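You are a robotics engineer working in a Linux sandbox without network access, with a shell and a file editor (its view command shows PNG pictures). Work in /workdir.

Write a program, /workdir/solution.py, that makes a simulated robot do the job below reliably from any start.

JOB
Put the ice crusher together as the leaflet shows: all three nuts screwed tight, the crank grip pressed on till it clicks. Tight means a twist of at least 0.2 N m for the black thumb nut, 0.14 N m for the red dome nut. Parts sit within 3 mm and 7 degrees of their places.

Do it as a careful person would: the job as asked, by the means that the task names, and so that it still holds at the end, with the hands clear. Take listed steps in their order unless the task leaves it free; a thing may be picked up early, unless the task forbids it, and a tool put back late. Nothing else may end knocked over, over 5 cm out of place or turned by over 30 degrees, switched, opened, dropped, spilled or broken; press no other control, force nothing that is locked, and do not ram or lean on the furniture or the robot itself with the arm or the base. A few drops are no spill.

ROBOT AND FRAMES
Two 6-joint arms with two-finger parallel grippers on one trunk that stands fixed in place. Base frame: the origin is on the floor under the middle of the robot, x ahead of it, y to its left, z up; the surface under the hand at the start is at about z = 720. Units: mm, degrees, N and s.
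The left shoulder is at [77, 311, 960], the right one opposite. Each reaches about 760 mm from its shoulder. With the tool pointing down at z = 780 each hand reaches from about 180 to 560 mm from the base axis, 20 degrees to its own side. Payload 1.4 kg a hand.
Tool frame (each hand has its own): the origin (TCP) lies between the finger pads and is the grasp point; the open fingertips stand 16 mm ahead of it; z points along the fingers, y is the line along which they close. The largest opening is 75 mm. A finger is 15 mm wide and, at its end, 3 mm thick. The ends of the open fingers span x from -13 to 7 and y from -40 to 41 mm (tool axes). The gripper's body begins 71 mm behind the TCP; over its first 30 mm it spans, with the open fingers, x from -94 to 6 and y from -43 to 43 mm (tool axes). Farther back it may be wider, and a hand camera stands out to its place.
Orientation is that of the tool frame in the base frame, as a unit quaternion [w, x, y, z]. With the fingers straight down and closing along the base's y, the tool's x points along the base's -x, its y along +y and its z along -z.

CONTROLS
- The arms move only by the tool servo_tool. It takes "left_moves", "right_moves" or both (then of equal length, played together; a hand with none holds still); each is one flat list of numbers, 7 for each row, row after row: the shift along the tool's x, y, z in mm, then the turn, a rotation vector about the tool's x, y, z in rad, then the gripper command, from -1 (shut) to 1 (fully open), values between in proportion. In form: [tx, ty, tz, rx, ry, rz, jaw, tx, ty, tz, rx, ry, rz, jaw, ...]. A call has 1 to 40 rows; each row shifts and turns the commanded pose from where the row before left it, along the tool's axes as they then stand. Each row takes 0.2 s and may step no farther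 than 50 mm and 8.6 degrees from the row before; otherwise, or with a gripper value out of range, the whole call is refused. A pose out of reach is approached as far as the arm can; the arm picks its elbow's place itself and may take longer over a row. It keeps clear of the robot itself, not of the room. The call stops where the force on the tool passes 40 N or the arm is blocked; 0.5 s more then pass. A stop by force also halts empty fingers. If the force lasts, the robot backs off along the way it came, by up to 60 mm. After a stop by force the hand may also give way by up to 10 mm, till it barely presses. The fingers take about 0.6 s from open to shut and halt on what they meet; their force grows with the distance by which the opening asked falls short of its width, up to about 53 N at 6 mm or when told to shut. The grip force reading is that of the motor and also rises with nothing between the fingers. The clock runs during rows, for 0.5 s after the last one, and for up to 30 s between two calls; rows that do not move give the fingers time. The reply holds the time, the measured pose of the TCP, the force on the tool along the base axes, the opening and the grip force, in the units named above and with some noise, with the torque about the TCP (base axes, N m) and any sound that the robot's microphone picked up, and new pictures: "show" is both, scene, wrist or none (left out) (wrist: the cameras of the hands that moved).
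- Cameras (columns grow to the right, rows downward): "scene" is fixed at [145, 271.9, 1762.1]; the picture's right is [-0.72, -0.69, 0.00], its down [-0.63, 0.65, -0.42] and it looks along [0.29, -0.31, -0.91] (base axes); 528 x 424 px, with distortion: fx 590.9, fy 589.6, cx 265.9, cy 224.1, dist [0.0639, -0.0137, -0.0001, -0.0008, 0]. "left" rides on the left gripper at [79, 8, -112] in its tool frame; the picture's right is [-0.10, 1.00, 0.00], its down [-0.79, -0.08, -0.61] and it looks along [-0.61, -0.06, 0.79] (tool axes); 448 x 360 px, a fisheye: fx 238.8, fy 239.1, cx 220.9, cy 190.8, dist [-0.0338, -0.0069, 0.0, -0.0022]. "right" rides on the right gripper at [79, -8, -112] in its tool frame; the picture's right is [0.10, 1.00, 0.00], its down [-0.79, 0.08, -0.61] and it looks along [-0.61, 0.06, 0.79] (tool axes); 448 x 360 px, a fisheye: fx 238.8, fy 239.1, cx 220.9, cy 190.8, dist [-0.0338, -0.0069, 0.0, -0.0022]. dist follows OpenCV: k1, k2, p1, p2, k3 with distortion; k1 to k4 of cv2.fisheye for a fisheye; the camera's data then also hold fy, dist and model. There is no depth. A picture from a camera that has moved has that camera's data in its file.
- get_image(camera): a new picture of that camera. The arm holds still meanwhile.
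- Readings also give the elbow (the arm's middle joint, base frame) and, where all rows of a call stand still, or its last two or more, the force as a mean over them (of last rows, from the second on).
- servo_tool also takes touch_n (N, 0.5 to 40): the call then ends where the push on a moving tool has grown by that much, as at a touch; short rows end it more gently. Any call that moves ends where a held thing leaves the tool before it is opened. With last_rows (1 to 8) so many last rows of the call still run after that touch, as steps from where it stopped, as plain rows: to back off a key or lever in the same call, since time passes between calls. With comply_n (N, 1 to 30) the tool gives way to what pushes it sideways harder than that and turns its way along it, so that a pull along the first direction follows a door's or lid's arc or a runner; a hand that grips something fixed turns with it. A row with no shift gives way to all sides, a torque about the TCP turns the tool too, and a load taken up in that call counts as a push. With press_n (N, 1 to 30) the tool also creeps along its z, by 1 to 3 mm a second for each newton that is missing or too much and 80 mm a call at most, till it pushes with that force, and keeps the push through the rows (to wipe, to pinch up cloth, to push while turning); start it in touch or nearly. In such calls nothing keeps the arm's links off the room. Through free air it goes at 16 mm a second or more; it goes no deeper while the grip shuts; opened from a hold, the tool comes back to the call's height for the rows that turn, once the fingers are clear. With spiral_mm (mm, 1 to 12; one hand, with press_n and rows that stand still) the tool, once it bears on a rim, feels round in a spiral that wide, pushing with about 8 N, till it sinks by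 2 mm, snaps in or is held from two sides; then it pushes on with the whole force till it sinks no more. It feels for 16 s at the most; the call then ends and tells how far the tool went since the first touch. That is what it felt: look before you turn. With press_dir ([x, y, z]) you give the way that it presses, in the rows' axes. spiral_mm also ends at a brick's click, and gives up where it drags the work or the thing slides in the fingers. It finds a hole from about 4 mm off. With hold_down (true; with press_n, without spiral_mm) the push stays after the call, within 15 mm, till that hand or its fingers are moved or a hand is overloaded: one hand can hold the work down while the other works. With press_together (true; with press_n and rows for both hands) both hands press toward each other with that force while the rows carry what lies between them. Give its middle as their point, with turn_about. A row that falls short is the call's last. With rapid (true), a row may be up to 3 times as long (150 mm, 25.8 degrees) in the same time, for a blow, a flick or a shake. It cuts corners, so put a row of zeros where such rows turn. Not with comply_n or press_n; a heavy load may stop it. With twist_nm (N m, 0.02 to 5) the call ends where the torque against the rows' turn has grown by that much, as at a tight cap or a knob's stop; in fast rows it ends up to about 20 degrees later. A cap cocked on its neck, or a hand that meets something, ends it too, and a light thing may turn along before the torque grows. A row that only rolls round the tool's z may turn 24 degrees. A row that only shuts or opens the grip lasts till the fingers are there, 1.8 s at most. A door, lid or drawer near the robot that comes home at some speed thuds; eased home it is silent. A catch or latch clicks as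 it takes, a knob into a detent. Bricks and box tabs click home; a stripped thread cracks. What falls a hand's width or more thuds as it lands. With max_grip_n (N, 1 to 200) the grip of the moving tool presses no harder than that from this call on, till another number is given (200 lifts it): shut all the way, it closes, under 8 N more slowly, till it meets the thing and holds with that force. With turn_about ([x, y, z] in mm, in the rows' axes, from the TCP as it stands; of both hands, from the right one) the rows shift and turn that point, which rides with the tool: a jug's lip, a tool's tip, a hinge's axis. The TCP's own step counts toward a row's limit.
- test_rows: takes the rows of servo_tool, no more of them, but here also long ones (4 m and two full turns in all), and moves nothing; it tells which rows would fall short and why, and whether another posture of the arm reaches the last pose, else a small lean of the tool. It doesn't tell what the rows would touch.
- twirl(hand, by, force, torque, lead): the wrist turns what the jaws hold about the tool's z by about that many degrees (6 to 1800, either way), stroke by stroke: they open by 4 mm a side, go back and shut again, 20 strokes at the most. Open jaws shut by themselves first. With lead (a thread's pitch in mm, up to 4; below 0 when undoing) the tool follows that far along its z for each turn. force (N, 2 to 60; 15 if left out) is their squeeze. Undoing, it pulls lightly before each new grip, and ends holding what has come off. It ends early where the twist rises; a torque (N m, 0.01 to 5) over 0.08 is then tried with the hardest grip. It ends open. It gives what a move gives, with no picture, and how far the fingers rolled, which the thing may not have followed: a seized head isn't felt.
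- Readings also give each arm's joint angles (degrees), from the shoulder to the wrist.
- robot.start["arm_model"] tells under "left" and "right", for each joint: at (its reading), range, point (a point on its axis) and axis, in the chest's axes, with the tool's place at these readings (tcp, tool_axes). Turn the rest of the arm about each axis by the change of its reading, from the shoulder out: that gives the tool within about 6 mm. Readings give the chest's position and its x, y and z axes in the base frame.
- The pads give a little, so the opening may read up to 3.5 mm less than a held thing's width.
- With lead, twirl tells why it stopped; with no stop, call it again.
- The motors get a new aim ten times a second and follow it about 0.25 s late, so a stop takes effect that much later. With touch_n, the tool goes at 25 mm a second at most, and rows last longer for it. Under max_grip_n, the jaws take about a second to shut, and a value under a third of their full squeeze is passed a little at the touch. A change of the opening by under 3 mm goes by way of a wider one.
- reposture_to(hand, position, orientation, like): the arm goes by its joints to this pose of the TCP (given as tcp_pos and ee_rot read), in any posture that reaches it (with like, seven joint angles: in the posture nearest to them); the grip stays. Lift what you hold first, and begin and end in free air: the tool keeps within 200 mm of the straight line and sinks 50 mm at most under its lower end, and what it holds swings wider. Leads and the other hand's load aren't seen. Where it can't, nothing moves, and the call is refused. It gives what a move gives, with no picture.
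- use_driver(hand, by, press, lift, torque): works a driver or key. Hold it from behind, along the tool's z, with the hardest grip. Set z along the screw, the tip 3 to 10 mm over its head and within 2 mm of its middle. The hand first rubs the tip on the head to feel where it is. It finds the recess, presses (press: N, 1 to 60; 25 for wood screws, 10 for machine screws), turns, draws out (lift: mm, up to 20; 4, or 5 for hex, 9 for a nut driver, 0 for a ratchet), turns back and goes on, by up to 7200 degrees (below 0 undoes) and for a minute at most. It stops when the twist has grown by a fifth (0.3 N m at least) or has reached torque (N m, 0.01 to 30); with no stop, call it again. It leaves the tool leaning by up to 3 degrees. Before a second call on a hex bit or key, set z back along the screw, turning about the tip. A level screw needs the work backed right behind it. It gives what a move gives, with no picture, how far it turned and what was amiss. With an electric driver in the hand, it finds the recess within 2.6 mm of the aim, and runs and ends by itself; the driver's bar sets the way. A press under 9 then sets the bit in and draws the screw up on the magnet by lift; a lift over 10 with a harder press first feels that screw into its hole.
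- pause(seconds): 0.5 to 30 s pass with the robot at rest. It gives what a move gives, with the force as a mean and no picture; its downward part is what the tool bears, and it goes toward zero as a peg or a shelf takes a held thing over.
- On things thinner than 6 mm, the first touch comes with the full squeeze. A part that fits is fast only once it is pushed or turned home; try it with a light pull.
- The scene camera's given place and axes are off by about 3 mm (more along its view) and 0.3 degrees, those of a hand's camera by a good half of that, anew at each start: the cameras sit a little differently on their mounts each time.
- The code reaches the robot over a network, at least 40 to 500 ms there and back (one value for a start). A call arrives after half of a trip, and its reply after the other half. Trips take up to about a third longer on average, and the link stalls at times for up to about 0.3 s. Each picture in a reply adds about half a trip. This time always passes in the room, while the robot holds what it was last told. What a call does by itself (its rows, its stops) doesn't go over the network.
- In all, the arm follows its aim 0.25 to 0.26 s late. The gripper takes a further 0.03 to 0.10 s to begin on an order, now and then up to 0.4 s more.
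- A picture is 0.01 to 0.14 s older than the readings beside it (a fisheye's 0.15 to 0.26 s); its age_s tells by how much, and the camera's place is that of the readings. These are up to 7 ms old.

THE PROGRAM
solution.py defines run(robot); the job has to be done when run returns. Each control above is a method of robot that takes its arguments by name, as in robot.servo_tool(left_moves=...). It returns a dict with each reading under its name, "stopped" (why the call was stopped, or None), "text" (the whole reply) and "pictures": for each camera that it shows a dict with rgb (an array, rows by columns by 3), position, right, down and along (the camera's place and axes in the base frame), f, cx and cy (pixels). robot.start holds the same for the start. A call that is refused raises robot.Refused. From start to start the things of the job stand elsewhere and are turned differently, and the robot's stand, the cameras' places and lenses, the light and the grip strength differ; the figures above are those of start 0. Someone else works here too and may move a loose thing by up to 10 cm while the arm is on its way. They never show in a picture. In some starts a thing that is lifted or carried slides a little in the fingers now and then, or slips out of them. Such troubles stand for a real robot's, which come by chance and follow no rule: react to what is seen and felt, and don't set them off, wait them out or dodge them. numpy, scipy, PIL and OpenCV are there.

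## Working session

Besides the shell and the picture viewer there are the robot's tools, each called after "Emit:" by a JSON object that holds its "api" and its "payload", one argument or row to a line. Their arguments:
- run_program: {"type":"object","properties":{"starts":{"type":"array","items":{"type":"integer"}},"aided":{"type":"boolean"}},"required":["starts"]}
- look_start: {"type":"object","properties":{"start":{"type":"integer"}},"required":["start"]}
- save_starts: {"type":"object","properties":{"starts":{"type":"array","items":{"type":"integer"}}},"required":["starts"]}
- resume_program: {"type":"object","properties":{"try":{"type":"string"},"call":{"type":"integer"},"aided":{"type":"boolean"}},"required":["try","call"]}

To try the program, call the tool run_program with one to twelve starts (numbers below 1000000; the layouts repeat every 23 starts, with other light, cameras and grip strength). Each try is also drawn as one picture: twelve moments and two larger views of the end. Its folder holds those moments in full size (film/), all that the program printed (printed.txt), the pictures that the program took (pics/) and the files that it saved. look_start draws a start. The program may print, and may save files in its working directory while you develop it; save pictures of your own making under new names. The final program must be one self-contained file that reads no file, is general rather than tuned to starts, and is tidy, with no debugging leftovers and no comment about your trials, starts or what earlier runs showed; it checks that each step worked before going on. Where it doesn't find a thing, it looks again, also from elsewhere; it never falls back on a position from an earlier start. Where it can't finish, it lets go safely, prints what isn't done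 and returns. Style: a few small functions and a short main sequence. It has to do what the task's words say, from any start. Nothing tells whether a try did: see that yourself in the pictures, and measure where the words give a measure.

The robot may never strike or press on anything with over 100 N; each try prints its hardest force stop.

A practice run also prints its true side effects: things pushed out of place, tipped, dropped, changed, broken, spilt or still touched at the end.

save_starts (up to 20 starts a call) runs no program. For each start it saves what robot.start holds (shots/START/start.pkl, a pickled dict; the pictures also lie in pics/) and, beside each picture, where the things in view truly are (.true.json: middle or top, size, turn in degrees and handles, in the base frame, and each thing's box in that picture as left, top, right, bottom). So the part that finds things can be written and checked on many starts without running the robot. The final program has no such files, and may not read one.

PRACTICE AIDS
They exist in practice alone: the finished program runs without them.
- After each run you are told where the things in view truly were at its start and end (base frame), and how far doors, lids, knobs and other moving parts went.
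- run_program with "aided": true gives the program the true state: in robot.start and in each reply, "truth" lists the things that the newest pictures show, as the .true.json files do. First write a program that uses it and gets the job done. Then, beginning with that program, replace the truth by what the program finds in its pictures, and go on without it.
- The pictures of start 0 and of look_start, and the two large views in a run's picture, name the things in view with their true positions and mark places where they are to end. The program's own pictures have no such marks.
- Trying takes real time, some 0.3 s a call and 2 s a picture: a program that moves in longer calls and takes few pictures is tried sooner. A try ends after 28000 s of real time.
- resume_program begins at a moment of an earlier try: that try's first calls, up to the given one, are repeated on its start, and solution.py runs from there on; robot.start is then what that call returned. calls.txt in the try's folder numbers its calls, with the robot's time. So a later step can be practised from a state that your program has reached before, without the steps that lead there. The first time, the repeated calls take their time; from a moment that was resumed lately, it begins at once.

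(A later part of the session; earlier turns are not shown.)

```bash
cd /workdir; ls; wc -l src/*; ls dev; ls runs | tail -20
```

```text
dev
pics
runs
shots
solution.py
src
start0
tmp
   88 src/00_head.py
  159 src/10_solids.py
   84 src/20_parts.py
  192 src/30_vision.py
  217 src/40_arm.py
  148 src/50_bench.py
  201 src/60_plan.py
  374 src/70_hands.py
   49 src/80_find.py
  139 src/90_main.py
 1651 total
__pycache__
base0.py
boxfit.py
ed.py
exp.py
exp2.py
harness.py
kin0.py
last.sh
load.py
models0.py
mont.py
ovl.py
plan.py
probe_head.py
t_arc.py
t_arm.py
t_arm2.py
t_c2.py
t_c3.py
t_c4.py
t_c5.py
t_crank.py
t_drift.py
t_finger.py
t_finger2.py
t_geom.py
t_hand.py
t_hex.py
t_l.py
t_mount.py
t_sag.py
t_show.py
t_stiff.py
t_world.py
tl.py
top.py
tr.py
tune.py
viz.py
017_start23
018_start23
019_start23
020_start23
021_start23
022_start23
023_start23
024_start23
025_start11
025_start14
025_start16
025_start17
025_start19
025_start22
025_start25
025_start38
025_start4
025_start5
025_start6
025_start8
```

```bash
cd /workdir; cat src/00_head* src/10_solids* src/20_parts*
```

```text
"""Puts the ice crusher together in the leaflet's order.

The motors' readings are some degrees off, so every pose that matters is measured: models of the parts are
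fitted to the edges in the pictures, together with the cameras' own poses.  Units: mm, degrees, N.
"""
import collections
import contextlib
import copy
import itertools

import cv2
import numpy as np
from scipy import ndimage
from scipy.spatial import ConvexHull
from scipy.spatial.transform import Rotation

DEG = np.pi / 180
UP = np.array([0., 0., 1.])


class Setback(Exception):
    """A step did not work out."""


# ---------------------------------------------------------------- poses (4 x 4 matrices)

def pose(position=(0, 0, 0), turn=np.eye(3)):
    T = np.eye(4)
    T[:3, :3], T[:3, 3] = turn, position
    return T


def shift(x=0., y=0., z=0.):
    return pose((x, y, z))


def spin(axis, degrees):
    """A turn about axis 0, 1 or 2."""
    T, (i, j) = np.eye(4), ((1, 2), (2, 0), (0, 1))[axis]
    T[i, i] = T[j, j] = np.cos(degrees * DEG)
    T[j, i] = np.sin(degrees * DEG)
    T[i, j] = -T[j, i]
    return T


def inv(T):
    return pose(-T[:3, :3].T @ T[:3, 3], T[:3, :3].T)


def moved(T, points):
    return points @ T[:3, :3].T + T[:3, 3]


def from_twist(v):
    """The pose of a shift (mm) and a rotation vector (degrees)."""
    return pose(v[:3], cv2.Rodrigues(np.asarray(v[3:], float) * DEG)[0])


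def to_twist(T):
    return np.r_[T[:3, 3], Rotation.from_matrix(T[:3, :3]).as_rotvec() / DEG]


def adjoint(T):
    """Takes a small twist from the frame T to the frame in which T is given."""
    return np.block([[T[:3, :3], np.cross(T[:3, 3], T[:3, :3].T).T * DEG], [np.zeros((3, 3)), T[:3, :3]]])


def unit(v):
    return v / (np.linalg.norm(v, axis=-1, keepdims=True) + 1e-12)


def tilt_of(T):
    return np.arccos(np.clip(T[2, 2], -1, 1)) / DEG


def heading(v):
    return np.arctan2(v[1], v[0]) / DEG


def wrap(degrees, period=360):
    return (degrees + period / 2) % period - period / 2


def firmness(*sigmas):
    """The information matrix of six standard deviations."""
    return np.diag(1 / np.array(sigmas, float) ** 2)


# ---------------------------------------------------------------- shapes

# How each material looks from above and from the side.
LOOKS = {'wood': ((150, 125, 95), (115, 90, 60)), 'mat': ((76, 87, 95), (115, 88, 55)),
         'red': ((150, 48, 48), (100, 26, 26)), 'blue': ((42, 62, 160), (24, 34, 105)),
         'white': ((185, 185, 185), (128, 130, 130)), 'black': ((50, 50, 52), (24, 24, 25)),
         'brass': ((150, 112, 30), (95, 68, 16)), 'steel': ((175, 178, 186), (84, 85, 92)),
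         'thread': ((175, 178, 186), (135, 137, 143)), 'hole': ((35, 35, 35), (35, 35, 35)),
         'hand': ((48, 48, 50), (40, 40, 42)), 'paper': ((165, 162, 160), (150, 148, 146))}


class Lathe:
    """A solid of revolution; its outline (radius, height) runs outward, upward and back."""

    def __init__(self, look, outline, at=(0, 0)):
        self.look, self.at, self.outline = look, np.array([*at, 0.]), np.array(outline, float)
        self.start, self.run = self.outline[:-1], np.diff(self.outline, axis=0)
        self.normal = unit(np.c_[self.run[:, 1], -self.run[:, 0]])

    def hit(self, eye, rays):
        """Distance and surface normal at which each ray from the eye enters."""
        e, (nr, nz) = eye - self.at, self.normal.T
        c, dz = (self.normal * self.start).sum(1) - nz * e[2], nz * rays[:, 2:]
        A = nr ** 2 * (rays[:, :2] ** 2).sum(1, keepdims=True) - dz ** 2
        B = nr ** 2 * (rays[:, :2] @ e[:2])[:, None] + c * dz
        root = np.sqrt(np.maximum(B * B - A * (nr ** 2 * (e[:2] @ e[:2]) - c ** 2), 0))
        t = (-B - np.where(nr < 0, -root, root)) / (A + 1e-15)
        x, y, z = (e[k] + t * rays[:, k:k + 1] for k in range(3))
        r, z = np.sqrt(x * x + y * y) - self.start[:, 0], z - self.start[:, 1]
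        along = (r * self.run[:, 0] + z * self.run[:, 1]) / (self.run ** 2).sum(1)
        t = np.where((along >= 0) & (along <= 1) & (abs(r * nr + z * nz) < .05) & (t > 0), t, np.inf)
        k = np.arange(len(rays)), t.argmin(1)
        return t[k], np.c_[unit(np.c_[x[k], y[k]]) * nr[k[1], None], nz[k[1]]]

    def edges(self, eye, gap):
        """Points and tangents along the rims and the flanks' outlines."""
        points, tangents, e = [], [], eye - self.at
        for r, z in np.unique(self.outline[self.outline[:, 0] > 0], axis=0):
            a = np.linspace(0, 2 * np.pi, int(np.clip(2 * np.pi * r / gap, 8, 90)), endpoint=False)
            points.append(np.c_[r * np.cos(a), r * np.sin(a), 0 * a + z])
            tangents.append(np.c_[-np.sin(a), np.cos(a), 0 * a])
        for (r, z), (dr, dz), (nr, nz) in zip(self.start, self.run, self.normal):
            cos = (r - nz / nr * (e[2] - z)) / np.hypot(*e[:2]) if dz > 0 else 2
            for a in np.arctan2(e[1], e[0]) + np.array([-1, 1]) * np.arccos(cos) if abs(cos) < 1 else ():
                out = np.array([np.cos(a), np.sin(a), 0])
                s = spaced(np.hypot(dr, dz), gap)
                points.append((r + s * dr) * out + (z + s * dz) * UP)
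                tangents.append(0 * s + unit(dr * out + dz * UP))
        return np.vstack(points) + self.at, np.vstack(tangents)

    def skin(self, gap):
        """Points on the surface."""
        rims = np.vstack([self.outline] + [a + spaced(np.hypot(*d), gap) * d for a, d in zip(self.start, self.run)
                                           if np.hypot(*d) > 1.5 * gap])
        turns = [np.linspace(0, 2 * np.pi, int(2 * np.pi * r / gap) + 4, endpoint=False) for r, _ in rims]
        return np.vstack([np.c_[r * np.cos(a), r * np.sin(a), 0 * a + z] for (r, z), a in zip(rims, turns)]) + self.at


class Hull:
    """A convex solid, given by its corners."""

    def __init__(self, look, corners):
        hull = ConvexHull(np.array(corners, float))
        self.look, self.planes = look, np.unique(hull.equations.round(6), axis=0)
        self.corners = hull.points[hull.vertices]
        self.faces, normals = hull.points[hull.simplices], hull.equations[:, :3]
        self.lines = [np.delete(self.faces[i], k, 0) for i, near in enumerate(hull.neighbors)
                      for k, j in enumerate(near) if j > i and normals[i] @ normals[j] < .995]

    def hit(self, eye, rays):
        slope = rays @ self.planes[:, :3].T + 1e-12
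        t = -(self.planes[:, :3] @ eye + self.planes[:, 3]) / slope
        enter, leave = np.where(slope < 0, t, -np.inf), np.where(slope > 0, t, np.inf).min(1)
        first = enter.max(1)
        return np.where((first < leave) & (first > 0), first, np.inf), self.planes[enter.argmax(1), :3]

    def edges(self, eye, gap):
        points = [a + spaced(np.linalg.norm(b - a), gap) * (b - a) for a, b in self.lines]
        return np.vstack(points), np.vstack([0 * p + unit(b - a) for p, (a, b) in zip(points, self.lines)])

    def skin(self, gap):
        points = []
        for face in self.faces:
            n = int(np.linalg.norm(face - face[[1, 2, 0]], axis=1).max() / gap) + 1
            i, j = np.triu_indices(n + 1)
            points.append(np.c_[i, j - i, n - j] / n @ face)
        return thinned(np.vstack([self.corners, *points]), gap)

    def distance(self, points):
        """How far points lie outside (a little less off the corners)."""
        return (points @ self.planes[:, :3].T + self.planes[:, 3]).max(-1)


def thinned(points, gap):
    return points[np.unique((points / gap).round(), axis=0, return_index=True)[1]]


def spaced(length, gap):
    n = int(np.clip(length / gap, 1, 60))
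    return (np.arange(n)[:, None] + .5) / n


def box(look, x, y, z):
    return Hull(look, list(itertools.product(x, y, z)))


def prism(look, sides, across, z, at=(0, 0), phase=0):
    """A regular prism, so much across its flats, with a corner at the angle phase."""
    a, r = (np.arange(sides) * 360 / sides + phase) * DEG, across / 2 / np.cos(np.pi / sides)
    return Hull(look, [(at[0] + r * np.cos(t), at[1] + r * np.sin(t), h) for t in a for h in z])


def tube(look, inner, outer, low, high, at=(0, 0)):
    bore = [(inner, low)] if inner else []
    return Lathe(look, [(inner, low), (outer, low), (outer, high), (inner, high)] + bore, at)


class Body:
    """A frame, maybe with a shape, that hangs from a parent; belief and info are the prior on its local pose."""

    def __init__(self, name, solids=(), local=np.eye(4), parent=None, info=None, gap=4):
        self.name = name
        self.reshape(solids, gap)
        self.put(local, parent, info)

    def reshape(self, solids, gap=7):
        self.solids = list(solids)
        self.skin = np.vstack([s.skin(gap) for s in solids] or [np.zeros((1, 3))])
        self.middle = (self.skin.min(0) + self.skin.max(0)) / 2
        self.radius = np.linalg.norm(self.skin - self.middle, axis=1).max() + 4

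    def put(self, local, parent=None, info=None):
        self.local, self.belief, self.parent, self.info = local, local, parent, info

    @property
    def T(self):
        return self.local if self.parent is None else self.parent.T @ self.local

    def chain(self):
        return [self] + (self.parent.chain() if self.parent else [])


def cast(bodies, eye, rays):
    """What the rays meet: distance, index of the body (-1 for none) and the colour to expect."""
    depth, index = np.full(len(rays), np.inf), np.full(len(rays), -1)
    colour = np.tile(np.array(LOOKS['wood'][0], float), (len(rays), 1))
    for i, body in enumerate(bodies):
        T = body.T
        centre = moved(T, body.middle) - eye
        near = np.flatnonzero(centre @ centre - np.maximum(rays @ centre, 0) ** 2 < body.radius ** 2)
        for solid in body.solids if len(near) else ():
            t, normal = solid.hit(moved(inv(T), eye), rays[near] @ T[:3, :3])
            first = t < depth[near]
            top, side = np.array(LOOKS[solid.look], float)
            depth[near[first]], index[near[first]] = t[first], i
            colour[near[first]] = side + np.clip(normal[first] @ T[2, :3], 0, 1)[:, None] * (top - side)
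    return depth, index, colour


# ---------------------------------------------------------------- the parts, each with its foot at the origin

TABLE, BOARD = 720, 729                 # heights
STUD, PIN = 78.2, 62.4                  # from the shaft to a stud and to the crank's pin
SIDES = (-1, 1)


def hole(radius, top, at=(0, 0)):
    return tube('hole', 0, radius, top - 1, top + .05, at)


def wings(look, low, high):
    return [solid for s in SIDES for solid in (box(look, (32 * s, 91.3 * s), (-12, 12), (low, high)),
                                               hole(3.3, high, (s * STUD, 0)))]


def post(x):
    return [tube('steel', 0, 9, 13, 111.7, (x, 0)), tube('steel', 0, 2.8, 111.7, 133, (x, 0)),
            tube('thread', 0, 2.8, 133, 146.5, (x, 0))]


SHAPES = {
    'board': [box('mat', (-298, 298), (-147.5, 147.5), (0, 9))],
    'stand': [box('red', (-99.3, 99.3), (-59.3, 59.3), (0, 14.5)), tube('black', 27, 29.5, 14.5, 21.6),
              *post(-STUD), *post(STUD)],
    'cup': [Lathe('steel', [(0, 0), (25, 0), (28.9, 68.3), (25.7, 68.3), (22, 3), (0, 3)]), hole(22, 3)],
    'housing': [tube('red', 29.8, 34.1, 0, 33.8), tube('red', 0, 10, 0, 6), box('red', (-31, 31), (-4, 4), (0, 5.5)),
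                tube('steel', 0, 4, 6, 116), tube('thread', 0, 3, 116, 125.5), *wings('red', 22, 33.8)],
    'bush': [tube('brass', 0, 10, 0, 11.7), hole(4, 11.7)],
    'ring': [tube('steel', 23.3, 29.4, 0, 39)],
    'rotor': [Lathe('steel', [(0, 0), (16, 0), (16, 20), (9.5, 27), (9.6, 87.5), (0, 87.5)]),
              tube('steel', 0, 7.3, 87.5, 97.7), hole(4.1, 97.7)],
    'hopper': [Lathe('white', [(30.3, 0), (34, 0), (34, 11.2), (42.7, 35.4), (42.7, 49.5), (39, 49.5), (39, 35.4),
                               (30.3, 11.2), (30.3, 0)]), *wings('white', 0, 11.2)],
    'lid': [Lathe('blue', [(0, 0), (38, 0), (38, 4.7), (44, 4.7), (44, 8.6), (16.8, 8.6), (16.8, 23.7), (0, 23.7)]),
            hole(10.3, 23.7)],
    'crank': [tube('steel', 0, 12.4, 0, 9.8), prism('hole', 6, 13.8, (8.8, 9.85), phase=30),
              box('steel', (10, 70.8), (-5.7, 5.7), (2, 8.2)), tube('steel', 0, 2.6, 8.2, 22, (PIN, 0))],
    'nut': [tube('black', 0, 12.5, 0, 14.6), hole(3.1, 14.6)],
    'dome': [Lathe('red', [(0, 0), (12.2, 0), (12.2, 14.8), (8.1, 18.3), (0, 20)])],
    'grip': [Lathe('black', [(0, 0), (7.4, 0), (7.4, 11), (11.1, 19.3), (11.1, 31), (6, 33.3), (0, 33.8)])],
}

# weight; the pinch's width, its distance from the axis and heights for the fingertips; the part beneath and the seat's
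# height on it; and heights over that seat at which the part first touches, clears all and is let go.
Kind = collections.namedtuple('Kind', 'weight width aside tips base seat entry clear release')
KINDS = {
    'stand': Kind(0, 18, 0, (45, 70), None, 0, 0, 0, 0),
    'cup': Kind(1.3, 57, 0, (48,), 'stand', 16, 5.6, 8, 0),
    'housing': Kind(2.9, 8, 0, (62, 78), 'stand', 90, 34.5, 35, 0),
    'bush': Kind(.3, 20, 0, (2.5,), 'housing', 6, 120, 120, 52),
    'ring': Kind(2.7, 59, 0, (26,), 'housing', 3.5, 30.5, 122, 12),
    'rotor': Kind(2.6, 19, 0, (42, 58), 'housing', 18, 108, 108, 0),
    'hopper': Kind(.8, 4, 41, (38,), 'stand', 124, 22.5, 92, 0),
    'nut': Kind(.2, 25, 0, (3.5,), 'stand', 135.5, 11.3, 12, 6),
    'lid': Kind(.5, 33.5, 0, (11,), 'rotor', 60, 27.5, 48, 0),
    'crank': Kind(.6, 24.8, 0, (2.5,), 'rotor', 88, 9.7, 20, 0),
    'dome': Kind(.2, 24.4, 0, (3.5,), 'housing', 116.5, 9.3, 10, 6.3),
    'grip': Kind(.1, 22, 0, (16,), 'crank', 10.5, 11.3, 12, 0),
}

# The leaflet's order, with each seat's place along the part beneath.
STEPS = (('cup', 0), ('housing', 0), ('bush', 0), ('ring', 0), ('rotor', 0), ('hopper', 0), ('nut', -STUD), ('nut', STUD),
         ('lid', 0), ('crank', 0), ('dome', 0), ('grip', PIN))


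def finger(s):
    """The three convex pieces of a finger whose pad lies at y = 0."""
    tip = [(6.8, 0, 13.7), (6.8, 2.3, 13.7), (.4, 0, 15.8), (.4, 2.3, 15.8), (-8, 0, 12)]
    waist = [(-28.7, .4, -14), (-28.7, 2.4, -14), (6.8, 0, -12.8), (6.8, 7.2, -12.8)]
    knee = [(-44, 1.8, -31), (-44, 6, -31), (-44, 1.8, -70), (-44, 24.3, -70), (-44, 20, -51.6)]
    front = [(8.7, 21, -51.6), (8.7, 24.3, -70), (8.7, 2, -70)]
    heel = [(-94, 2, -57), (-94, 2, -70), (-94, 20, -70), (-94, 20, -60)]
    return [Hull('hand', np.array(c) * [1, s, 1]) for c in (tip + waist, waist + knee + front, knee + heel)]


def hand_body(s):
    """Palm, motors and camera of the left (1) or right (-1) hand."""
    camera = [(x, 8 * s + y, z) for y in (-15, 15) for x, z in ((65, -118), (88, -100), (104, -121), (81, -139))]
    return [box('hand', (-96, 8), (-46, 46), (-86, -63)), prism('hand', 8, 64, (-150, -86), (-44, 0)),
            prism('hand', 8, 160, (-230, -150), (-44, 0)), box('hand', (-14, 85), (8 * s - 5, 8 * s + 5), (-140, -126)),
            Hull('hand', camera)]
```

```bash
cd /workdir; cat src/30_vision*
```

```text
# ---------------------------------------------------------------- fitting models to pictures

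def camera_pose(picture):
    u, _, v = np.linalg.svd(np.c_[picture['right'], picture['down'], picture['along']])
    return pose(picture['position'], u @ v)


class View:
    """A picture, the Body that took it and the bodies that may be seen in it."""

    def __init__(self, picture, camera, bodies=()):
        self.camera, self.bodies = camera, list(bodies)
        self.focal, self.centre = np.array([picture['f'], picture['fy']]), np.array([picture['cx'], picture['cy']])
        self.dist, self.fisheye = np.array(picture['dist']), picture['model'] == 'fisheye'
        rgb = np.asarray(picture['rgb'], np.float32)
        lit = ndimage.binary_fill_holes(cv2.blur(rgb.max(2), (3, 3)) > 9) if self.fisheye else np.ones(rgb.shape[:2])
        self.usable = cv2.erode(np.uint8(lit), np.ones((7, 7)), borderValue=0) > 0
        self.rgb = rgb * np.float32(90 / np.median(rgb.mean(2)[self.usable]))
        self.soft = cv2.GaussianBlur(self.rgb, (0, 0), 1.2)

    def bend(self, a):
        """The lens: from the angle off its axis (fisheye) or that angle's tangent to the picture's radius."""
        k = self.dist[:4] if self.fisheye else self.dist[[0, 1, 4]]
        return a * np.polyval([*k[::-1], 1], np.minimum(a, 1.3) ** 2)

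    def project(self, points):
        X = moved(inv(self.camera.T), points)
        r = np.hypot(X[..., 0], X[..., 1]) + 1e-9
        a = np.arctan2(r, X[..., 2]) if self.fisheye else r / np.maximum(X[..., 2], 1)
        return X[..., :2] * (self.bend(a) / r)[..., None] * self.focal + self.centre

    def rays(self, pixels):
        xy = (pixels - self.centre) / self.focal
        a = r = np.linalg.norm(xy, axis=-1, keepdims=True) + 1e-9
        for _ in range(6):
            a = a * r / self.bend(a)
        a = a if self.fisheye else np.arctan(a)
        return np.concatenate([xy / r * np.sin(a), np.cos(a)], -1) @ self.camera.T[:3, :3].T

    def holds(self, pixels):
        return lookup(np.float32(self.usable), pixels) > .5

    def freeze(self, arm):
        """Makes the view independent of the hand's later moves, and blanks out the hand."""
        pixels = np.indices(self.usable.shape)[::-1, ::4, ::4].transpose(1, 2, 0)
        hidden = cast(arm.fingers + [arm.palm], self.camera.T[:3, 3], self.rays(pixels.reshape(-1, 2)))[1] >= 0
        hidden = cv2.resize(np.uint8(hidden).reshape(pixels.shape[:2]), self.usable.shape[::-1])
        self.usable &= cv2.dilate(hidden, np.ones((13, 13))) == 0
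        self.camera = Body('camera', local=arm.camera.local, parent=copy.copy(arm.hand))
        return self

    def slopes(self, points):
        """Pixels per mm of each point's shift along the base axes."""
        return (self.project(points[:, None] + .01 * np.eye(3)) - self.project(points)[:, None]).swapaxes(1, 2) / .01


def lookup(image, pixels):
    """The image's values at pixels of any shape."""
    flat = np.float32(pixels).reshape(-1, 2)
    if not len(flat):
        return np.zeros(pixels.shape[:-1] + image.shape[2:])
    padded = np.pad(flat, ((0, -len(flat) % 512), (0, 0))).reshape(-1, 512, 2)
    values = cv2.remap(image, padded, None, cv2.INTER_LINEAR).reshape(-1, *image.shape[2:])
    return values[:len(flat)].reshape(pixels.shape[:-1] + image.shape[2:])


class Outline:
    """The points of some bodies at which a view should show a step in colour."""

    def __init__(self, view, bodies, gap=3.5):
        self.view, self.bodies = view, bodies
        eye, points, tangents, owner = view.camera.T[:3, 3], [], [], []
        for i, body in enumerate(bodies):
            T = body.T
            spacing = gap * max(np.linalg.norm(moved(T, body.middle) - eye), 110) / view.focal[0]
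            for solid in body.solids:
                p, t = solid.edges(moved(inv(T), eye), spacing)
                points.append(moved(T, p))
                tangents.append(t @ T[:3, :3].T)
                owner.append(np.full(len(p), i))
        points, tangents, owner = np.vstack(points), np.vstack(tangents), np.concatenate(owner)
        pixels = view.project(points)
        inside = view.holds(pixels)
        points, tangents, owner, pixels = points[inside], tangents[inside], owner[inside], pixels[inside]
        normals = unit(view.project(points + .1 * tangents) - pixels)[:, ::-1] * [1, -1]
        scene = list(bodies) + [b for b in view.bodies if b not in bodies]
        depth, index, colour = cast(scene, eye, view.rays(np.vstack([pixels + .5 * normals, pixels - .5 * normals])))
        n, reach = len(points), np.linalg.norm(points - eye, axis=1)
        gone = depth.reshape(2, n) - reach
        touches = (index.reshape(2, n) == owner) & (gone < 8)
        hidden = (gone < -np.where(index.reshape(2, n) == owner, 7, 1.5)).any(0)
        keep = touches.any(0) & ~hidden & (np.linalg.norm(colour[:n] - colour[n:], axis=1) > 18)
        self.points, self.pixels, self.normals, self.owner = points[keep], pixels[keep], normals[keep], owner[keep]
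        self.colours = colour.reshape(2, n, 3)[:, keep]
        self.local = self.points.copy()
        for i, body in enumerate(bodies):
            self.local[self.owner == i] = moved(inv(body.T), self.points[self.owner == i])

    def search(self, reach):
        """Finds the steps in colour of the expected kind within reach pixels across each point."""
        s = np.arange(-reach - 1.5, reach + 1.6, .5)
        line = self.pixels[:, None] + s[:, None] * self.normals[:, None]
        aside = self.normals[:, None, ::-1] * [1, -1]
        rgb = sum(lookup(self.view.rgb, line + k * aside) for k in (-1, 0, 1)) / 3
        rise, step = (rgb[:, 4:] - rgb[:, :-4]), (self.colours[0] - self.colours[1])[:, None]
        along = (rise * unit(step)).sum(2)
        astray = np.sqrt(np.maximum((rise ** 2).sum(2) - along ** 2, 0))
        before, peak, after = along[:, :-2], along[:, 1:-1], along[:, 2:]
        worth = np.clip((peak - .6 * astray[:, 1:-1] - 3) / (.3 * np.linalg.norm(step, axis=2) + 8), 0, 1)
        worth *= (peak > before) & (peak >= after) & self.view.holds(line[:, 3:-3])
        offset = s[3:-3] + .25 * (before - after) / np.minimum(before - 2 * peak + after, -1e-6) * (worth > 0)
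        best = np.argsort(-worth * np.exp(-.5 * (offset / reach) ** 2), axis=1)[:, :4]
        self.worth, self.offset = np.take_along_axis(worth, best, 1), np.take_along_axis(offset, best, 1)
        return self

    def misfit(self, sigma):
        """For each point: how far the edge lies across it (pixels), and how sure that is."""
        for i, body in enumerate(self.bodies):
            self.points[self.owner == i] = moved(body.T, self.local[self.owner == i])
        gap = self.offset - ((self.view.project(self.points) - self.pixels) * self.normals).sum(1, keepdims=True)
        weight = self.worth * np.exp(-.5 * (gap / sigma) ** 2)
        total = weight.sum(1)
        return (weight * gap).sum(1) / (total + 1e-9), total / (total + .25) * self.worth.max(1, initial=0)

    def flow(self, free):
        """Pixels that each point moves for each mm and degree of each free body's pose."""
        slope = self.view.slopes(self.points)
        J, seer = np.zeros((len(slope), 2, 6 * len(free))), self.view.camera.chain()
        for k, body in enumerate(free):
            sign = np.array([body in b.chain() for b in self.bodies])[self.owner] - 1. * (body in seer)
            if sign.any():
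                T = body.T
                lever = np.cross(self.points[:, None] - T[:3, 3], slope) * DEG
                J[..., 6 * k:6 * k + 6] = sign[:, None, None] * np.dstack([slope @ T[:3, :3], lever @ T[:3, :3]])
        return J

    def likeness(self, pixels, pick=slice(None)):
        """How well the picture shows the picked points' steps in colour at other pixels (0 to 1), coarsely."""
        rise = lookup(self.view.soft, pixels + 2 * self.normals[pick]) - lookup(self.view.soft, pixels - 2 * self.normals[pick])
        step = np.float32(self.colours[0, pick] - self.colours[1, pick])
        along = np.einsum('...ij,ij->...i', rise, unit(step))
        astray = np.sqrt(np.maximum(np.einsum('...j,...j->...', rise, rise) - along ** 2, 0))
        return np.clip((along - .6 * astray) / (.5 * np.linalg.norm(step, axis=1) + 10), 0, 1)


def sweep(views, body, targets=None):
    """Tries poses all over a body's prior and leaves it at the best: the start for a fit from far off."""
    outlines = [Outline(v, [b for b in v.bodies if b.solids and (targets is None or b in targets)], 5) for v in views]
    spread = np.linalg.cholesky(np.linalg.inv(body.info))
    picks = [slice(0, None, len(o.points) // 300 + 1) for o in outlines]
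    flows = [o.flow([body])[pick] @ spread for o, pick in zip(outlines, picks)]
    stack = np.vstack(flows).reshape(-1, 6)
    if len(stack) < 20:
        return
    _, sizes, ways = np.linalg.svd(stack / np.sqrt(len(stack) / 2), full_matrices=False)
    steps = [np.linspace(-2.7, 2.7, 2 * int(min(size * 1.1, 10)) + 1) * (size * 1.1 >= 1) for size in sizes[:4]]
    tries = np.array(list(itertools.product(*steps)))
    tries = tries[np.linalg.norm(tries, axis=1) < 3.2] @ ways[:4]
    score = sum(o.likeness(o.pixels[pick] + np.einsum('nij,kj->kni', flow, tries), pick).sum(1)
                for o, pick, flow in zip(outlines, picks, flows))
    body.local = body.local @ from_twist(spread @ tries[np.argmax(score * (1 - .015 * (tries ** 2).sum(1)))])


def fit(views, free, targets=None, reaches=(6, 3)):
    """Moves the free bodies till the targets' outlines lie on the pictures' edges; gives the information gained."""
    for reach in reaches:
        seen = [(v, [b for b in v.bodies if b.solids and (targets is None or b in targets)]) for v in views]
        outlines = [Outline(view, bodies).search(reach) for view, bodies in seen if bodies]
        slopes = [np.einsum('ni,nij->nj', o.normals, o.flow(free)) for o in outlines]
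        for sigma in np.geomspace(reach / 2, max(reach / 5, .7), 6):
            H, g = np.zeros((6 * len(free),) * 2), np.zeros(6 * len(free))
            for outline, J in zip(outlines, slopes):
                gap, weight = outline.misfit(sigma)
                weight = weight / (1 + .3 * sigma ** 2)
                H, g = H + J.T * weight @ J, g + J.T @ (weight * gap)
            gained = H.copy()
            for k, body in enumerate(free):
                own = slice(6 * k, 6 * k + 6)
                H[own, own] += body.info
                g[own] -= body.info @ to_twist(inv(body.belief) @ body.local)
            for body, step in zip(free, np.linalg.solve(H, g).reshape(-1, 6)):
                body.local = body.local @ from_twist(step)
    return gained


def support(views, *bodies):
    """The share of the bodies' expected edges that the views show; a few points count for little."""
    sure = np.concatenate([Outline(view, bodies).search(2).misfit(.8)[1] for view in views] + [[]])
    return sure.sum() / (.8 * len(sure) + 5)
```

```bash
cd /workdir; cat src/40_arm* src/50_bench*
```

```text
# ---------------------------------------------------------------- the arms

LOWEST, HIGHEST = np.array([-130, -80, 28, -82, -80, -110.]), np.array([130, 112, 168, 83, 80, 110.])
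JERK = np.array([.25, .3, .45, .3, .3, .3])          # the least that a stuck joint moves when it breaks loose
STIFF = np.array([1.4, 1.4, 1.4, .175, .175, .175])  # N m for each degree by which a joint trails its command
FOREARM, ELBOW_BEND = np.hypot(60, 245), np.arctan2(60, 245)


def forward(q):
    """The tool's pose in the shoulder's frame."""
    return (spin(2, q[0]) @ shift(20) @ spin(1, q[1]) @ shift(z=264) @ spin(1, q[2]) @ shift(-60, 0, 245)
            @ spin(1, q[3]) @ shift(z=74) @ spin(0, -q[4]) @ spin(2, q[5]) @ shift(44, 0, 166.35))


def backward(T):
    """The joint angles for a pose in the shoulder's frame; the elbow is straight if it is too far."""
    wrist = moved(T, np.array([-44, 0, -166.35]))
    M = spin(2, -heading(wrist)) @ T
    lean = np.arctan2(M[0, 2], M[2, 2]) % (2 * np.pi)
    r, z = np.hypot(*wrist[:2]) - 20 - 74 * np.sin(lean), wrist[2] - 74 * np.cos(lean)
    bend = np.arccos(np.clip((r * r + z * z - 264 ** 2 - FOREARM ** 2) / (2 * 264 * FOREARM), -1, 1))
    upper = np.arctan2(r, z) - np.arctan2(FOREARM * np.sin(bend), 264 + FOREARM * np.cos(bend))
    return np.array([heading(wrist) * DEG, upper, bend + ELBOW_BEND, lean - upper - bend - ELBOW_BEND,
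                     np.arcsin(np.clip(M[1, 2], -1, 1)), np.arctan2(M[1, 0], M[1, 1])]) / DEG


def leeway(q):
    """How far the joints are from their limits."""
    return min((q - LOWEST).min(), (HIGHEST - q).min())


def levers(q):
    """How the tool's position changes with each joint (mm a degree)."""
    return (np.array([forward(q + d)[:3, 3] for d in .1 * np.eye(6)]) - forward(q)[:3, 3]).T / .1


def strain(q):
    """How far each joint's command must lead for the hand to lift with 1 N."""
    return levers(q)[2] / (1000 * DEG) / STIFF


def aimed(yaw, pitch):
    """A tool that points down, with its fingers swung ahead by the pitch, toward the heading yaw."""
    return spin(2, yaw) @ spin(1, 180 - pitch)


class Kinematics:
    """Links an arm's readings to its true pose, and learns their errors from the pictures (a Kalman filter).

    The errors: offsets of the joints, of the shoulder and of the tool, and a rest that fades as the arm moves on.
    """
    REST = np.array([1.5, 1.5, 1.5, .3, .3, .3])

    def __init__(self, sign):
        self.shoulder, self.error = shift(60, 300 * sign, 960), np.zeros(24)
        self.last = np.array([0, 35, 90, 45, 0, 0.])
        self.spread = np.diag(np.r_[1, 1, 1, 3, 2.5, 1.5, [12] * 3, [.7] * 3, [1.5] * 3, [.5] * 3, self.REST] ** 2)
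        self.learn(self.last, self.shoulder @ forward(self.last), firmness(7, 7, 7, 99, 99, 99))

    def pose_at(self, q, error=None):
        e = self.error if error is None else error
        return self.shoulder @ from_twist(e[6:12]) @ forward(q + e[:6]) @ from_twist(e[12:18] + e[18:])

    def joints_for(self, T):
        return backward(self.ends[0] @ T @ self.ends[1]) - self.error[:6]

    def slopes(self, q):
        back = inv(self.pose_at(q))
        return np.array([to_twist(back @ self.pose_at(q, self.error + d)) for d in .01 * np.eye(24)]).T / .01

    def expect(self, q):
        """The true pose to expect at these joints, and how firmly."""
        keep = np.r_[np.ones(18), np.full(6, np.exp(-np.linalg.norm(q - self.last) / 30 - .1))]
        self.error, self.last = self.error * keep, q
        self.spread = self.spread * np.outer(keep, keep) + np.diag((1 - keep ** 2) * np.tile(self.REST, 4) ** 2)
        J = self.slopes(q)
        return self.pose_at(q), np.linalg.inv(J @ self.spread @ J.T)

    def learn(self, q, T, gained):
        """Takes in the best guess of the true pose at these joints, and the information that a picture added."""
        J = self.slopes(q)
        cross = self.spread @ J.T
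        for _ in range(2):
            self.error = self.error + cross @ np.linalg.solve(J @ cross, to_twist(inv(self.pose_at(q)) @ T))
        self.spread = self.spread - cross @ np.linalg.solve(np.eye(6) + gained @ J @ cross, gained) @ cross.T
        self.ends = inv(self.shoulder @ from_twist(self.error[6:12])), inv(from_twist(self.error[12:18] + self.error[18:]))


class Arm:
    """One arm with its gripper and camera; its moves make up for the joints' friction."""

    def __init__(self, robot, side):
        self.robot, self.side, self.sign = robot, side, 1 if side == 'left' else -1
        self.model, self.jaw, self.load, self.clicked = Kinematics(self.sign), 1, None, False
        self.hand, self.hulls = Body('hand'), hand_body(self.sign)
        self.palm = Body('palm', [box('hand', (-94, 8), (-70, 70), (-100, -63))], parent=self.hand, gap=30)
        self.fingers = [Body('finger', finger(s), parent=self.hand, gap=30) for s in SIDES]
        self.friction, self.sag = np.array([.3, 1.15, .78, .75, .63, .45]), np.zeros(6)
        self.read(robot.start)
        mount = inv(self.model.shoulder @ forward(self.q)) @ camera_pose(robot.start['pictures'][side])
        self.camera = Body('camera', local=mount, parent=self.hand, info=firmness(1.5, 1.5, 1.5, .01, .01, .01))
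        self.command = self.q

    def read(self, reply):
        """Takes in a reply's readings; the tool's position makes the rounded joint angles finer."""
        j, mirror = reply[self.side + '_joint angles'], -self.sign
        q = np.array([mirror * j[0], j[1], j[3], j[4], mirror * (90 - j[5]), mirror * j[6]])
        J, gap = levers(q), reply[self.side + '_tcp_pos'] - (self.model.shoulder @ forward(q))[:3, 3]
        self.q = q + J.T @ np.linalg.solve(J @ J.T + 8 * np.eye(3), gap)
        self.reply, self.width, self.twist = reply, reply[self.side + '_width'], reply[self.side + '_moment'][2]
        self.clicked |= any(sound in reply['text'].partition('heard')[2] for sound in ('snap', 'click'))
        self.hand.put(self.model.pose_at(self.q))
        for s, body in zip(SIDES, self.fingers):
            body.local = shift(y=s * self.width / 2)

    def rows(self, commands):
        """The rows that take the commanded pose through these joint angles."""
        rows, here = [], forward(self.command)
        for there in map(forward, commands):
            step = to_twist(inv(here) @ there)
            count = int(max(np.linalg.norm(step[:3]) / 49, np.linalg.norm(step[3:]) / 8.5)) + 1
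            for k in range(count):
                back = from_twist(step * -k / count)[:3, :3]
                rows.append([*back @ step[:3] / count, *step[3:] * DEG / count, self.jaw])
            here = there
        return np.array(rows)

    def send(self, commands, **options):
        """Plays joint commands; tells whether they ran to their end."""
        rows = self.rows(commands)
        for k in range(0, len(rows), 40):
            self.read(self.robot.servo_tool(**{self.side + '_moves': rows[k:k + 40].ravel().tolist()}, **options))
            if self.reply['stopped'] or 'out of reach' in self.reply['text']:
                self.command = self.q
                if self.load and 'left the tool' in self.reply['text']:
                    raise Setback(f'the {self.load.name} has slipped out')
                return False
        self.command = commands[-1]
        return True

    def neutral(self, q):
        """The command that holds the joints at q with friction to spare on both sides."""
        return q + self.sag + (KINDS[self.load.name].weight * strain(q) if self.load else 0)

    def follow(self, path, rest=2, free=True, **options):
        """Moves through joint angles, one row each, with the command ahead of each joint by its friction."""
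        commands, way, at, start = [], np.zeros(6), self.q, self.q
        for q in path:
            moves = abs(q - at) > .08
            way, at = np.where(moves, np.sign(q - at), way), np.where(moves, q, at)
            commands.append(self.neutral(at) + way * self.friction)
        done = self.send(commands + commands[-1:] * rest, **options)
        if done and free:
            short = np.clip(at - self.q, -.8, .8) * (way != 0)
            short = np.where(abs(self.q - start) > .15, short, way * np.maximum(abs(short) - JERK, 0))
            self.sag = np.clip(.95 * self.sag + .25 * short, -.7, .7)
            self.friction = np.clip(self.friction + .2 * way * short, .15, 1.8)
        return done

    def line(self, T, pace):
        """Joint angles along the straight way to a pose, so many mm a row."""
        here = self.hand.T
        step = to_twist(inv(here) @ T)
        count = int(max(np.linalg.norm(step[:3]) / pace, np.linalg.norm(step[3:]) / 7)) + 1
        return [self.model.joints_for(here @ from_twist(step * k / count)) for k in range(1, count + 1)]

    def go(self, T, pace=12, within=np.inf, **options):
        """Moves straight to a pose, and corrects till the tool is within so many mm of it."""
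        done = self.follow(self.line(T, pace), **options)
        for _ in range(3):
            if done and np.linalg.norm((inv(T) @ self.hand.T)[:3, 3]) > within:
                goal = self.model.joints_for(T)
                done = self.follow([np.where(abs(goal - self.q) > .6 * JERK, goal, self.q)])
        return done

    def nudge(self, points, by):
        """Shifts points of the hand sideways by the wrist alone, which spares them the jerks of the big joints."""
        joints, step = [3, 4, 5][:len(points) + 1], np.zeros(6)
        own = moved(inv(self.hand.T), points)
        J = np.array([(moved(self.model.pose_at(self.q + d), own) - points)[:, :2].ravel() for d in .1 * np.eye(6)]).T / .1
        step[joints] = np.linalg.lstsq(J[:, joints], by[:, :2].ravel(), rcond=None)[0].clip(-3, 3)
        step *= abs(step) > .11
        run_up = -.5 * np.sign(step) * (abs(step) < JERK)
        self.follow(self.q + np.vstack([run_up] * 3 * int(run_up.any()) + [np.linspace(run_up, step, 5)[1:]]))

    def shoulder_step(self, up):
        return np.array([0, up / levers(self.q)[2, 1], 0, 0, 0, 0])

    def hoist(self, up):
        """Lifts the hand by the shoulder alone."""
        self.follow(self.q + np.linspace(0, 1, 4)[1:, None] * self.shoulder_step(up), free=False)

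    def lean(self, drop, push, swing=np.zeros((4, 6))):
        """Sinks by the shoulder alone by so many mm and then pushes down, while the wrist swings by these angles."""
        spring = strain(self.q)
        lead = np.clip(-push * spring, -.7 * self.friction, .7 * self.friction)
        lead[1] = self.friction[1] - push * spring[1]
        start, step = self.neutral(self.q), self.shoulder_step(-drop) + lead
        self.send([*(start + np.linspace(0, 1, 4)[1:, None] * step), *(start + step + swing)])

    def bear(self, push):
        """Pushes straight down on what the hand touches."""
        goal = self.neutral(self.q) - push * strain(self.q) + [0, self.friction[1] * (push > 0), 0, 0, 0, 0]
        self.send([*np.linspace(self.command, goal, 5)[1:], goal, goal])

    def anchor(self):
        """Gives the command afresh, since a stop or many rows leave it a little unknown."""
        command = self.neutral(self.q)
        T = self.model.shoulder @ forward(command)
        turn = np.roll(Rotation.from_matrix(T[:3, :3]).as_quat(), 1)
        with contextlib.suppress(self.robot.Refused):
            self.read(self.robot.reposture_to(hand=self.side, position=T[:3, 3].tolist(), orientation=turn.tolist()))
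            self.command = command

    def open_to(self, width, force=200):
        self.jaw = float(np.clip(width / 37.5 - 1, -1, 1))
        self.send([self.command], max_grip_n=force)
# ---------------------------------------------------------------- what stands on the table

FLAT, LEANING = firmness(2, 2, .05, .05, .05, 2), firmness(2, 2, 2, 4, 4, 3)
IN_HAND, SEATED = firmness(1.5, 1.5, 1.5, 2, 2, 3), firmness(.6, .6, .3, .3, .3, 2)
SWIVELS = firmness(.3, .3, .3, .3, .3, 6)


def hand_hulls(arm, width):
    """The hand's convex pieces, each with its offset."""
    hulls = [(hull, np.zeros(3)) for hull in arm.hulls]
    return hulls + [(hull, np.array([0, s * width / 2, 0])) for s, f in zip(SIDES, arm.fingers) for hull in f.solids]


def along(stops, pace):
    """Joint angles along a broken line, at most so many degrees apart."""
    return np.vstack([np.linspace(a, b, int(abs((b - a) * [1.2, 1.2, 1.2, 1, 1, .8]).max() / pace) + 2)[1:]
                      for a, b in zip(stops, stops[1:])])


def track(view, part):
    """A held part may have slid between the pads, so it is also sought farther off."""
    local, belief, info, found = part.local, part.belief, part.info, support([view], part)
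    part.put(local, part.parent, adjoint(local).T @ firmness(4, .6, 4, 1.5, 7, 1.5) @ adjoint(local))
    sweep([view], part, [part])
    fit([view], [part], [part], (6, 4, 2))
    off, gain = to_twist(inv(belief) @ part.local), support([view], part) - found
    if gain > (.01 if off @ IN_HAND @ off > 16 else .08):
        part.put(part.local, part.parent, IN_HAND)
    else:
        part.local, part.belief, part.info = local, belief, info


class Room:
    """The obstacles, as points, and how far a hand stays from them."""

    def __init__(self, bench, without=None):
        bodies = [b for b in bench.known + bench.furniture if without not in b.chain() and not bench.holder(b)]
        self.ground, self.points = bench.ground, np.vstack([moved(b.T, b.skin) for b in bodies])
        self.few = thinned(self.points, 9)

    def gap(self, hulls, T, limit, rough=False):
        """The least distance, up to a limit, between anything and these pieces of a hand at T."""
        corners = moved(T, np.vstack([hull.corners + offset for hull, offset in hulls]))
        points = self.few if rough else self.points
        points = points[points[:, 2] > corners[:, 2].min() - limit]
        points = moved(inv(T), points[((points > corners.min(0) - limit) & (points < corners.max(0) + limit)).all(1)])
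        return min(limit, (corners[:, 2] - self.ground(corners, 4)).min() + 3,
                   *(hull.distance(points - offset).min(initial=limit) for hull, offset in hulls))


class Bench:
    """The robot and all that it knows of the table."""

    def __init__(self, robot):
        self.robot, self.arms = robot, [Arm(robot, side) for side in ('left', 'right')]
        self.board, self.random = Body('board', SHAPES['board'], gap=50), np.random.default_rng(0)
        self.parts = [Body(name, SHAPES[name]) for name in ['stand'] + [name for name, _ in STEPS]]
        leaflet = Hull('paper', [(x, y, z) for x in (-135, 305) for y, z in ((235, 0), (370, 270), (420, 270), (420, 0))])
        self.kept_free = []
        self.furniture = [Body('leaflet', [leaflet], parent=self.board, gap=12),
                          Body('trunk', [box('hand', (0, 125), (-200, 200), (700, 1000))], gap=12)]

    @property
    def known(self):
        """The parts whose whereabouts are known; a lost one has no prior."""
        return [part for part in self.parts if self.holder(part) or part.chain()[-1].info is not None]

    def part(self, name):
        return next(part for part in self.parts if part.name == name)

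    def holder(self, body):
        return next((arm for arm in self.arms if arm.hand in body.chain()), None)

    def ground(self, points, margin=0):
        x, y, _ = abs(moved(inv(self.board.T), points)).T
        return np.where((x < 299 + margin) & (y < 149 + margin), BOARD, TABLE)

    def lay(self, part, T, eye=None):
        """Notes that a part lies loose at about this pose; it is slid along the line of sight till it has support."""
        for _ in range(2):
            skin = moved(T, part.skin)
            ray = UP if eye is None else unit(eye - skin.mean(0))
            T = shift(*ray * (self.ground(skin) - skin[:, 2]).max() / ray[2]) @ T
        on_edge = np.ptp(self.ground(skin, 3) + self.ground(skin, -3)) > 0 and part.name != 'stand'
        if tilt_of(T) < 35 and not on_edge:
            part.put(shift(*T[:2, 3], self.ground(skin).max()) @ spin(2, heading(T[:2, 0])), None, FLAT)
        else:
            part.put(T, None, LEANING)

    def shoot(self, arm):
        picture = self.robot.get_image(camera=arm.side)['pictures'][arm.side]
        expected, firm = arm.model.expect(arm.q)
        arm.hand.put(expected, None, firm)
        return View(picture, arm.camera, [self.board, *self.known, *arm.fingers, arm.palm])

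    def look(self, arm, *subjects):
        """Takes a picture; measures the hand's pose from the things around it, and the subjects' poses too."""
        view, things = self.shoot(arm), [self.board] + self.known
        marks = [b for b in things if not self.holder(b) and not set(b.chain()) & set(subjects)]
        sweep([view], arm.hand, marks)
        fit([view], [arm.hand], marks, (6, 3))
        for body in subjects:
            if body.info is not SEATED:
                sweep([view], body, [b for b in things if body in b.chain()])
        gained = fit([view], [arm.hand, *subjects], things, (4, 2))
        arm.model.learn(arm.q, arm.hand.local, gained[:6, :6] / 4)
        if arm.load in subjects:
            track(view, arm.load)
        return view

    def route(self, arm, goal):
        """Joint angles along a way to the goal that keeps clear of everything."""
        room, hulls = Room(self), hand_hulls(arm, max(arm.width, 37.5 * (arm.jaw + 1)))
        if arm.load:
            hulls.append((Hull('hand', moved(arm.load.local, arm.load.skin[::5])), np.zeros(3)))
        ends = [(q, room.gap(hulls, arm.model.pose_at(q), 25, True)) for q in (arm.q, goal)]

        def free(q):
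            wanted = min(25, *(gap - 2 + 1.5 * abs(q - end).max() for end, gap in ends))
            return room.gap(hulls, arm.model.pose_at(q), 25, True) >= wanted

        for attempt in range(600):
            size = min(attempt / 40, 1) ** .5
            lift = self.random.uniform([-12, -40, -20, -25, -15, -30], [12, -5, 30, 25, 15, 30], (2, 6)) * size
            vias = np.clip([arm.q + lift[0], goal + lift[1]], LOWEST, HIGHEST)
            stops = [arm.q, *(vias if attempt else []), goal]
            if all(map(free, self.random.permutation(along(stops, 2)))):
                return along(stops, 6)
        raise Setback(f'no free way for the {arm.side} hand')

    def travel(self, arm, T):
        done = arm.follow(self.route(arm, arm.model.joints_for(T)), rest=3)
        trouble = arm.reply['stopped']
        arm.anchor()
        if not done:
            raise Setback(trouble or f'the {arm.side} arm fell short')

    def park(self, arm):
        T = shift(250, 470 * arm.sign, 1000) @ aimed(35 * arm.sign, 0)
        if np.linalg.norm(arm.hand.T[:3, 3] - T[:3, 3]) > 40:
            self.travel(arm, T)

    def visit(self, arm, T):
        """Takes a hand to a pose, with the other one out of its way."""
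        self.park(self.arms[arm is self.arms[0]])
        self.travel(arm, T)
```

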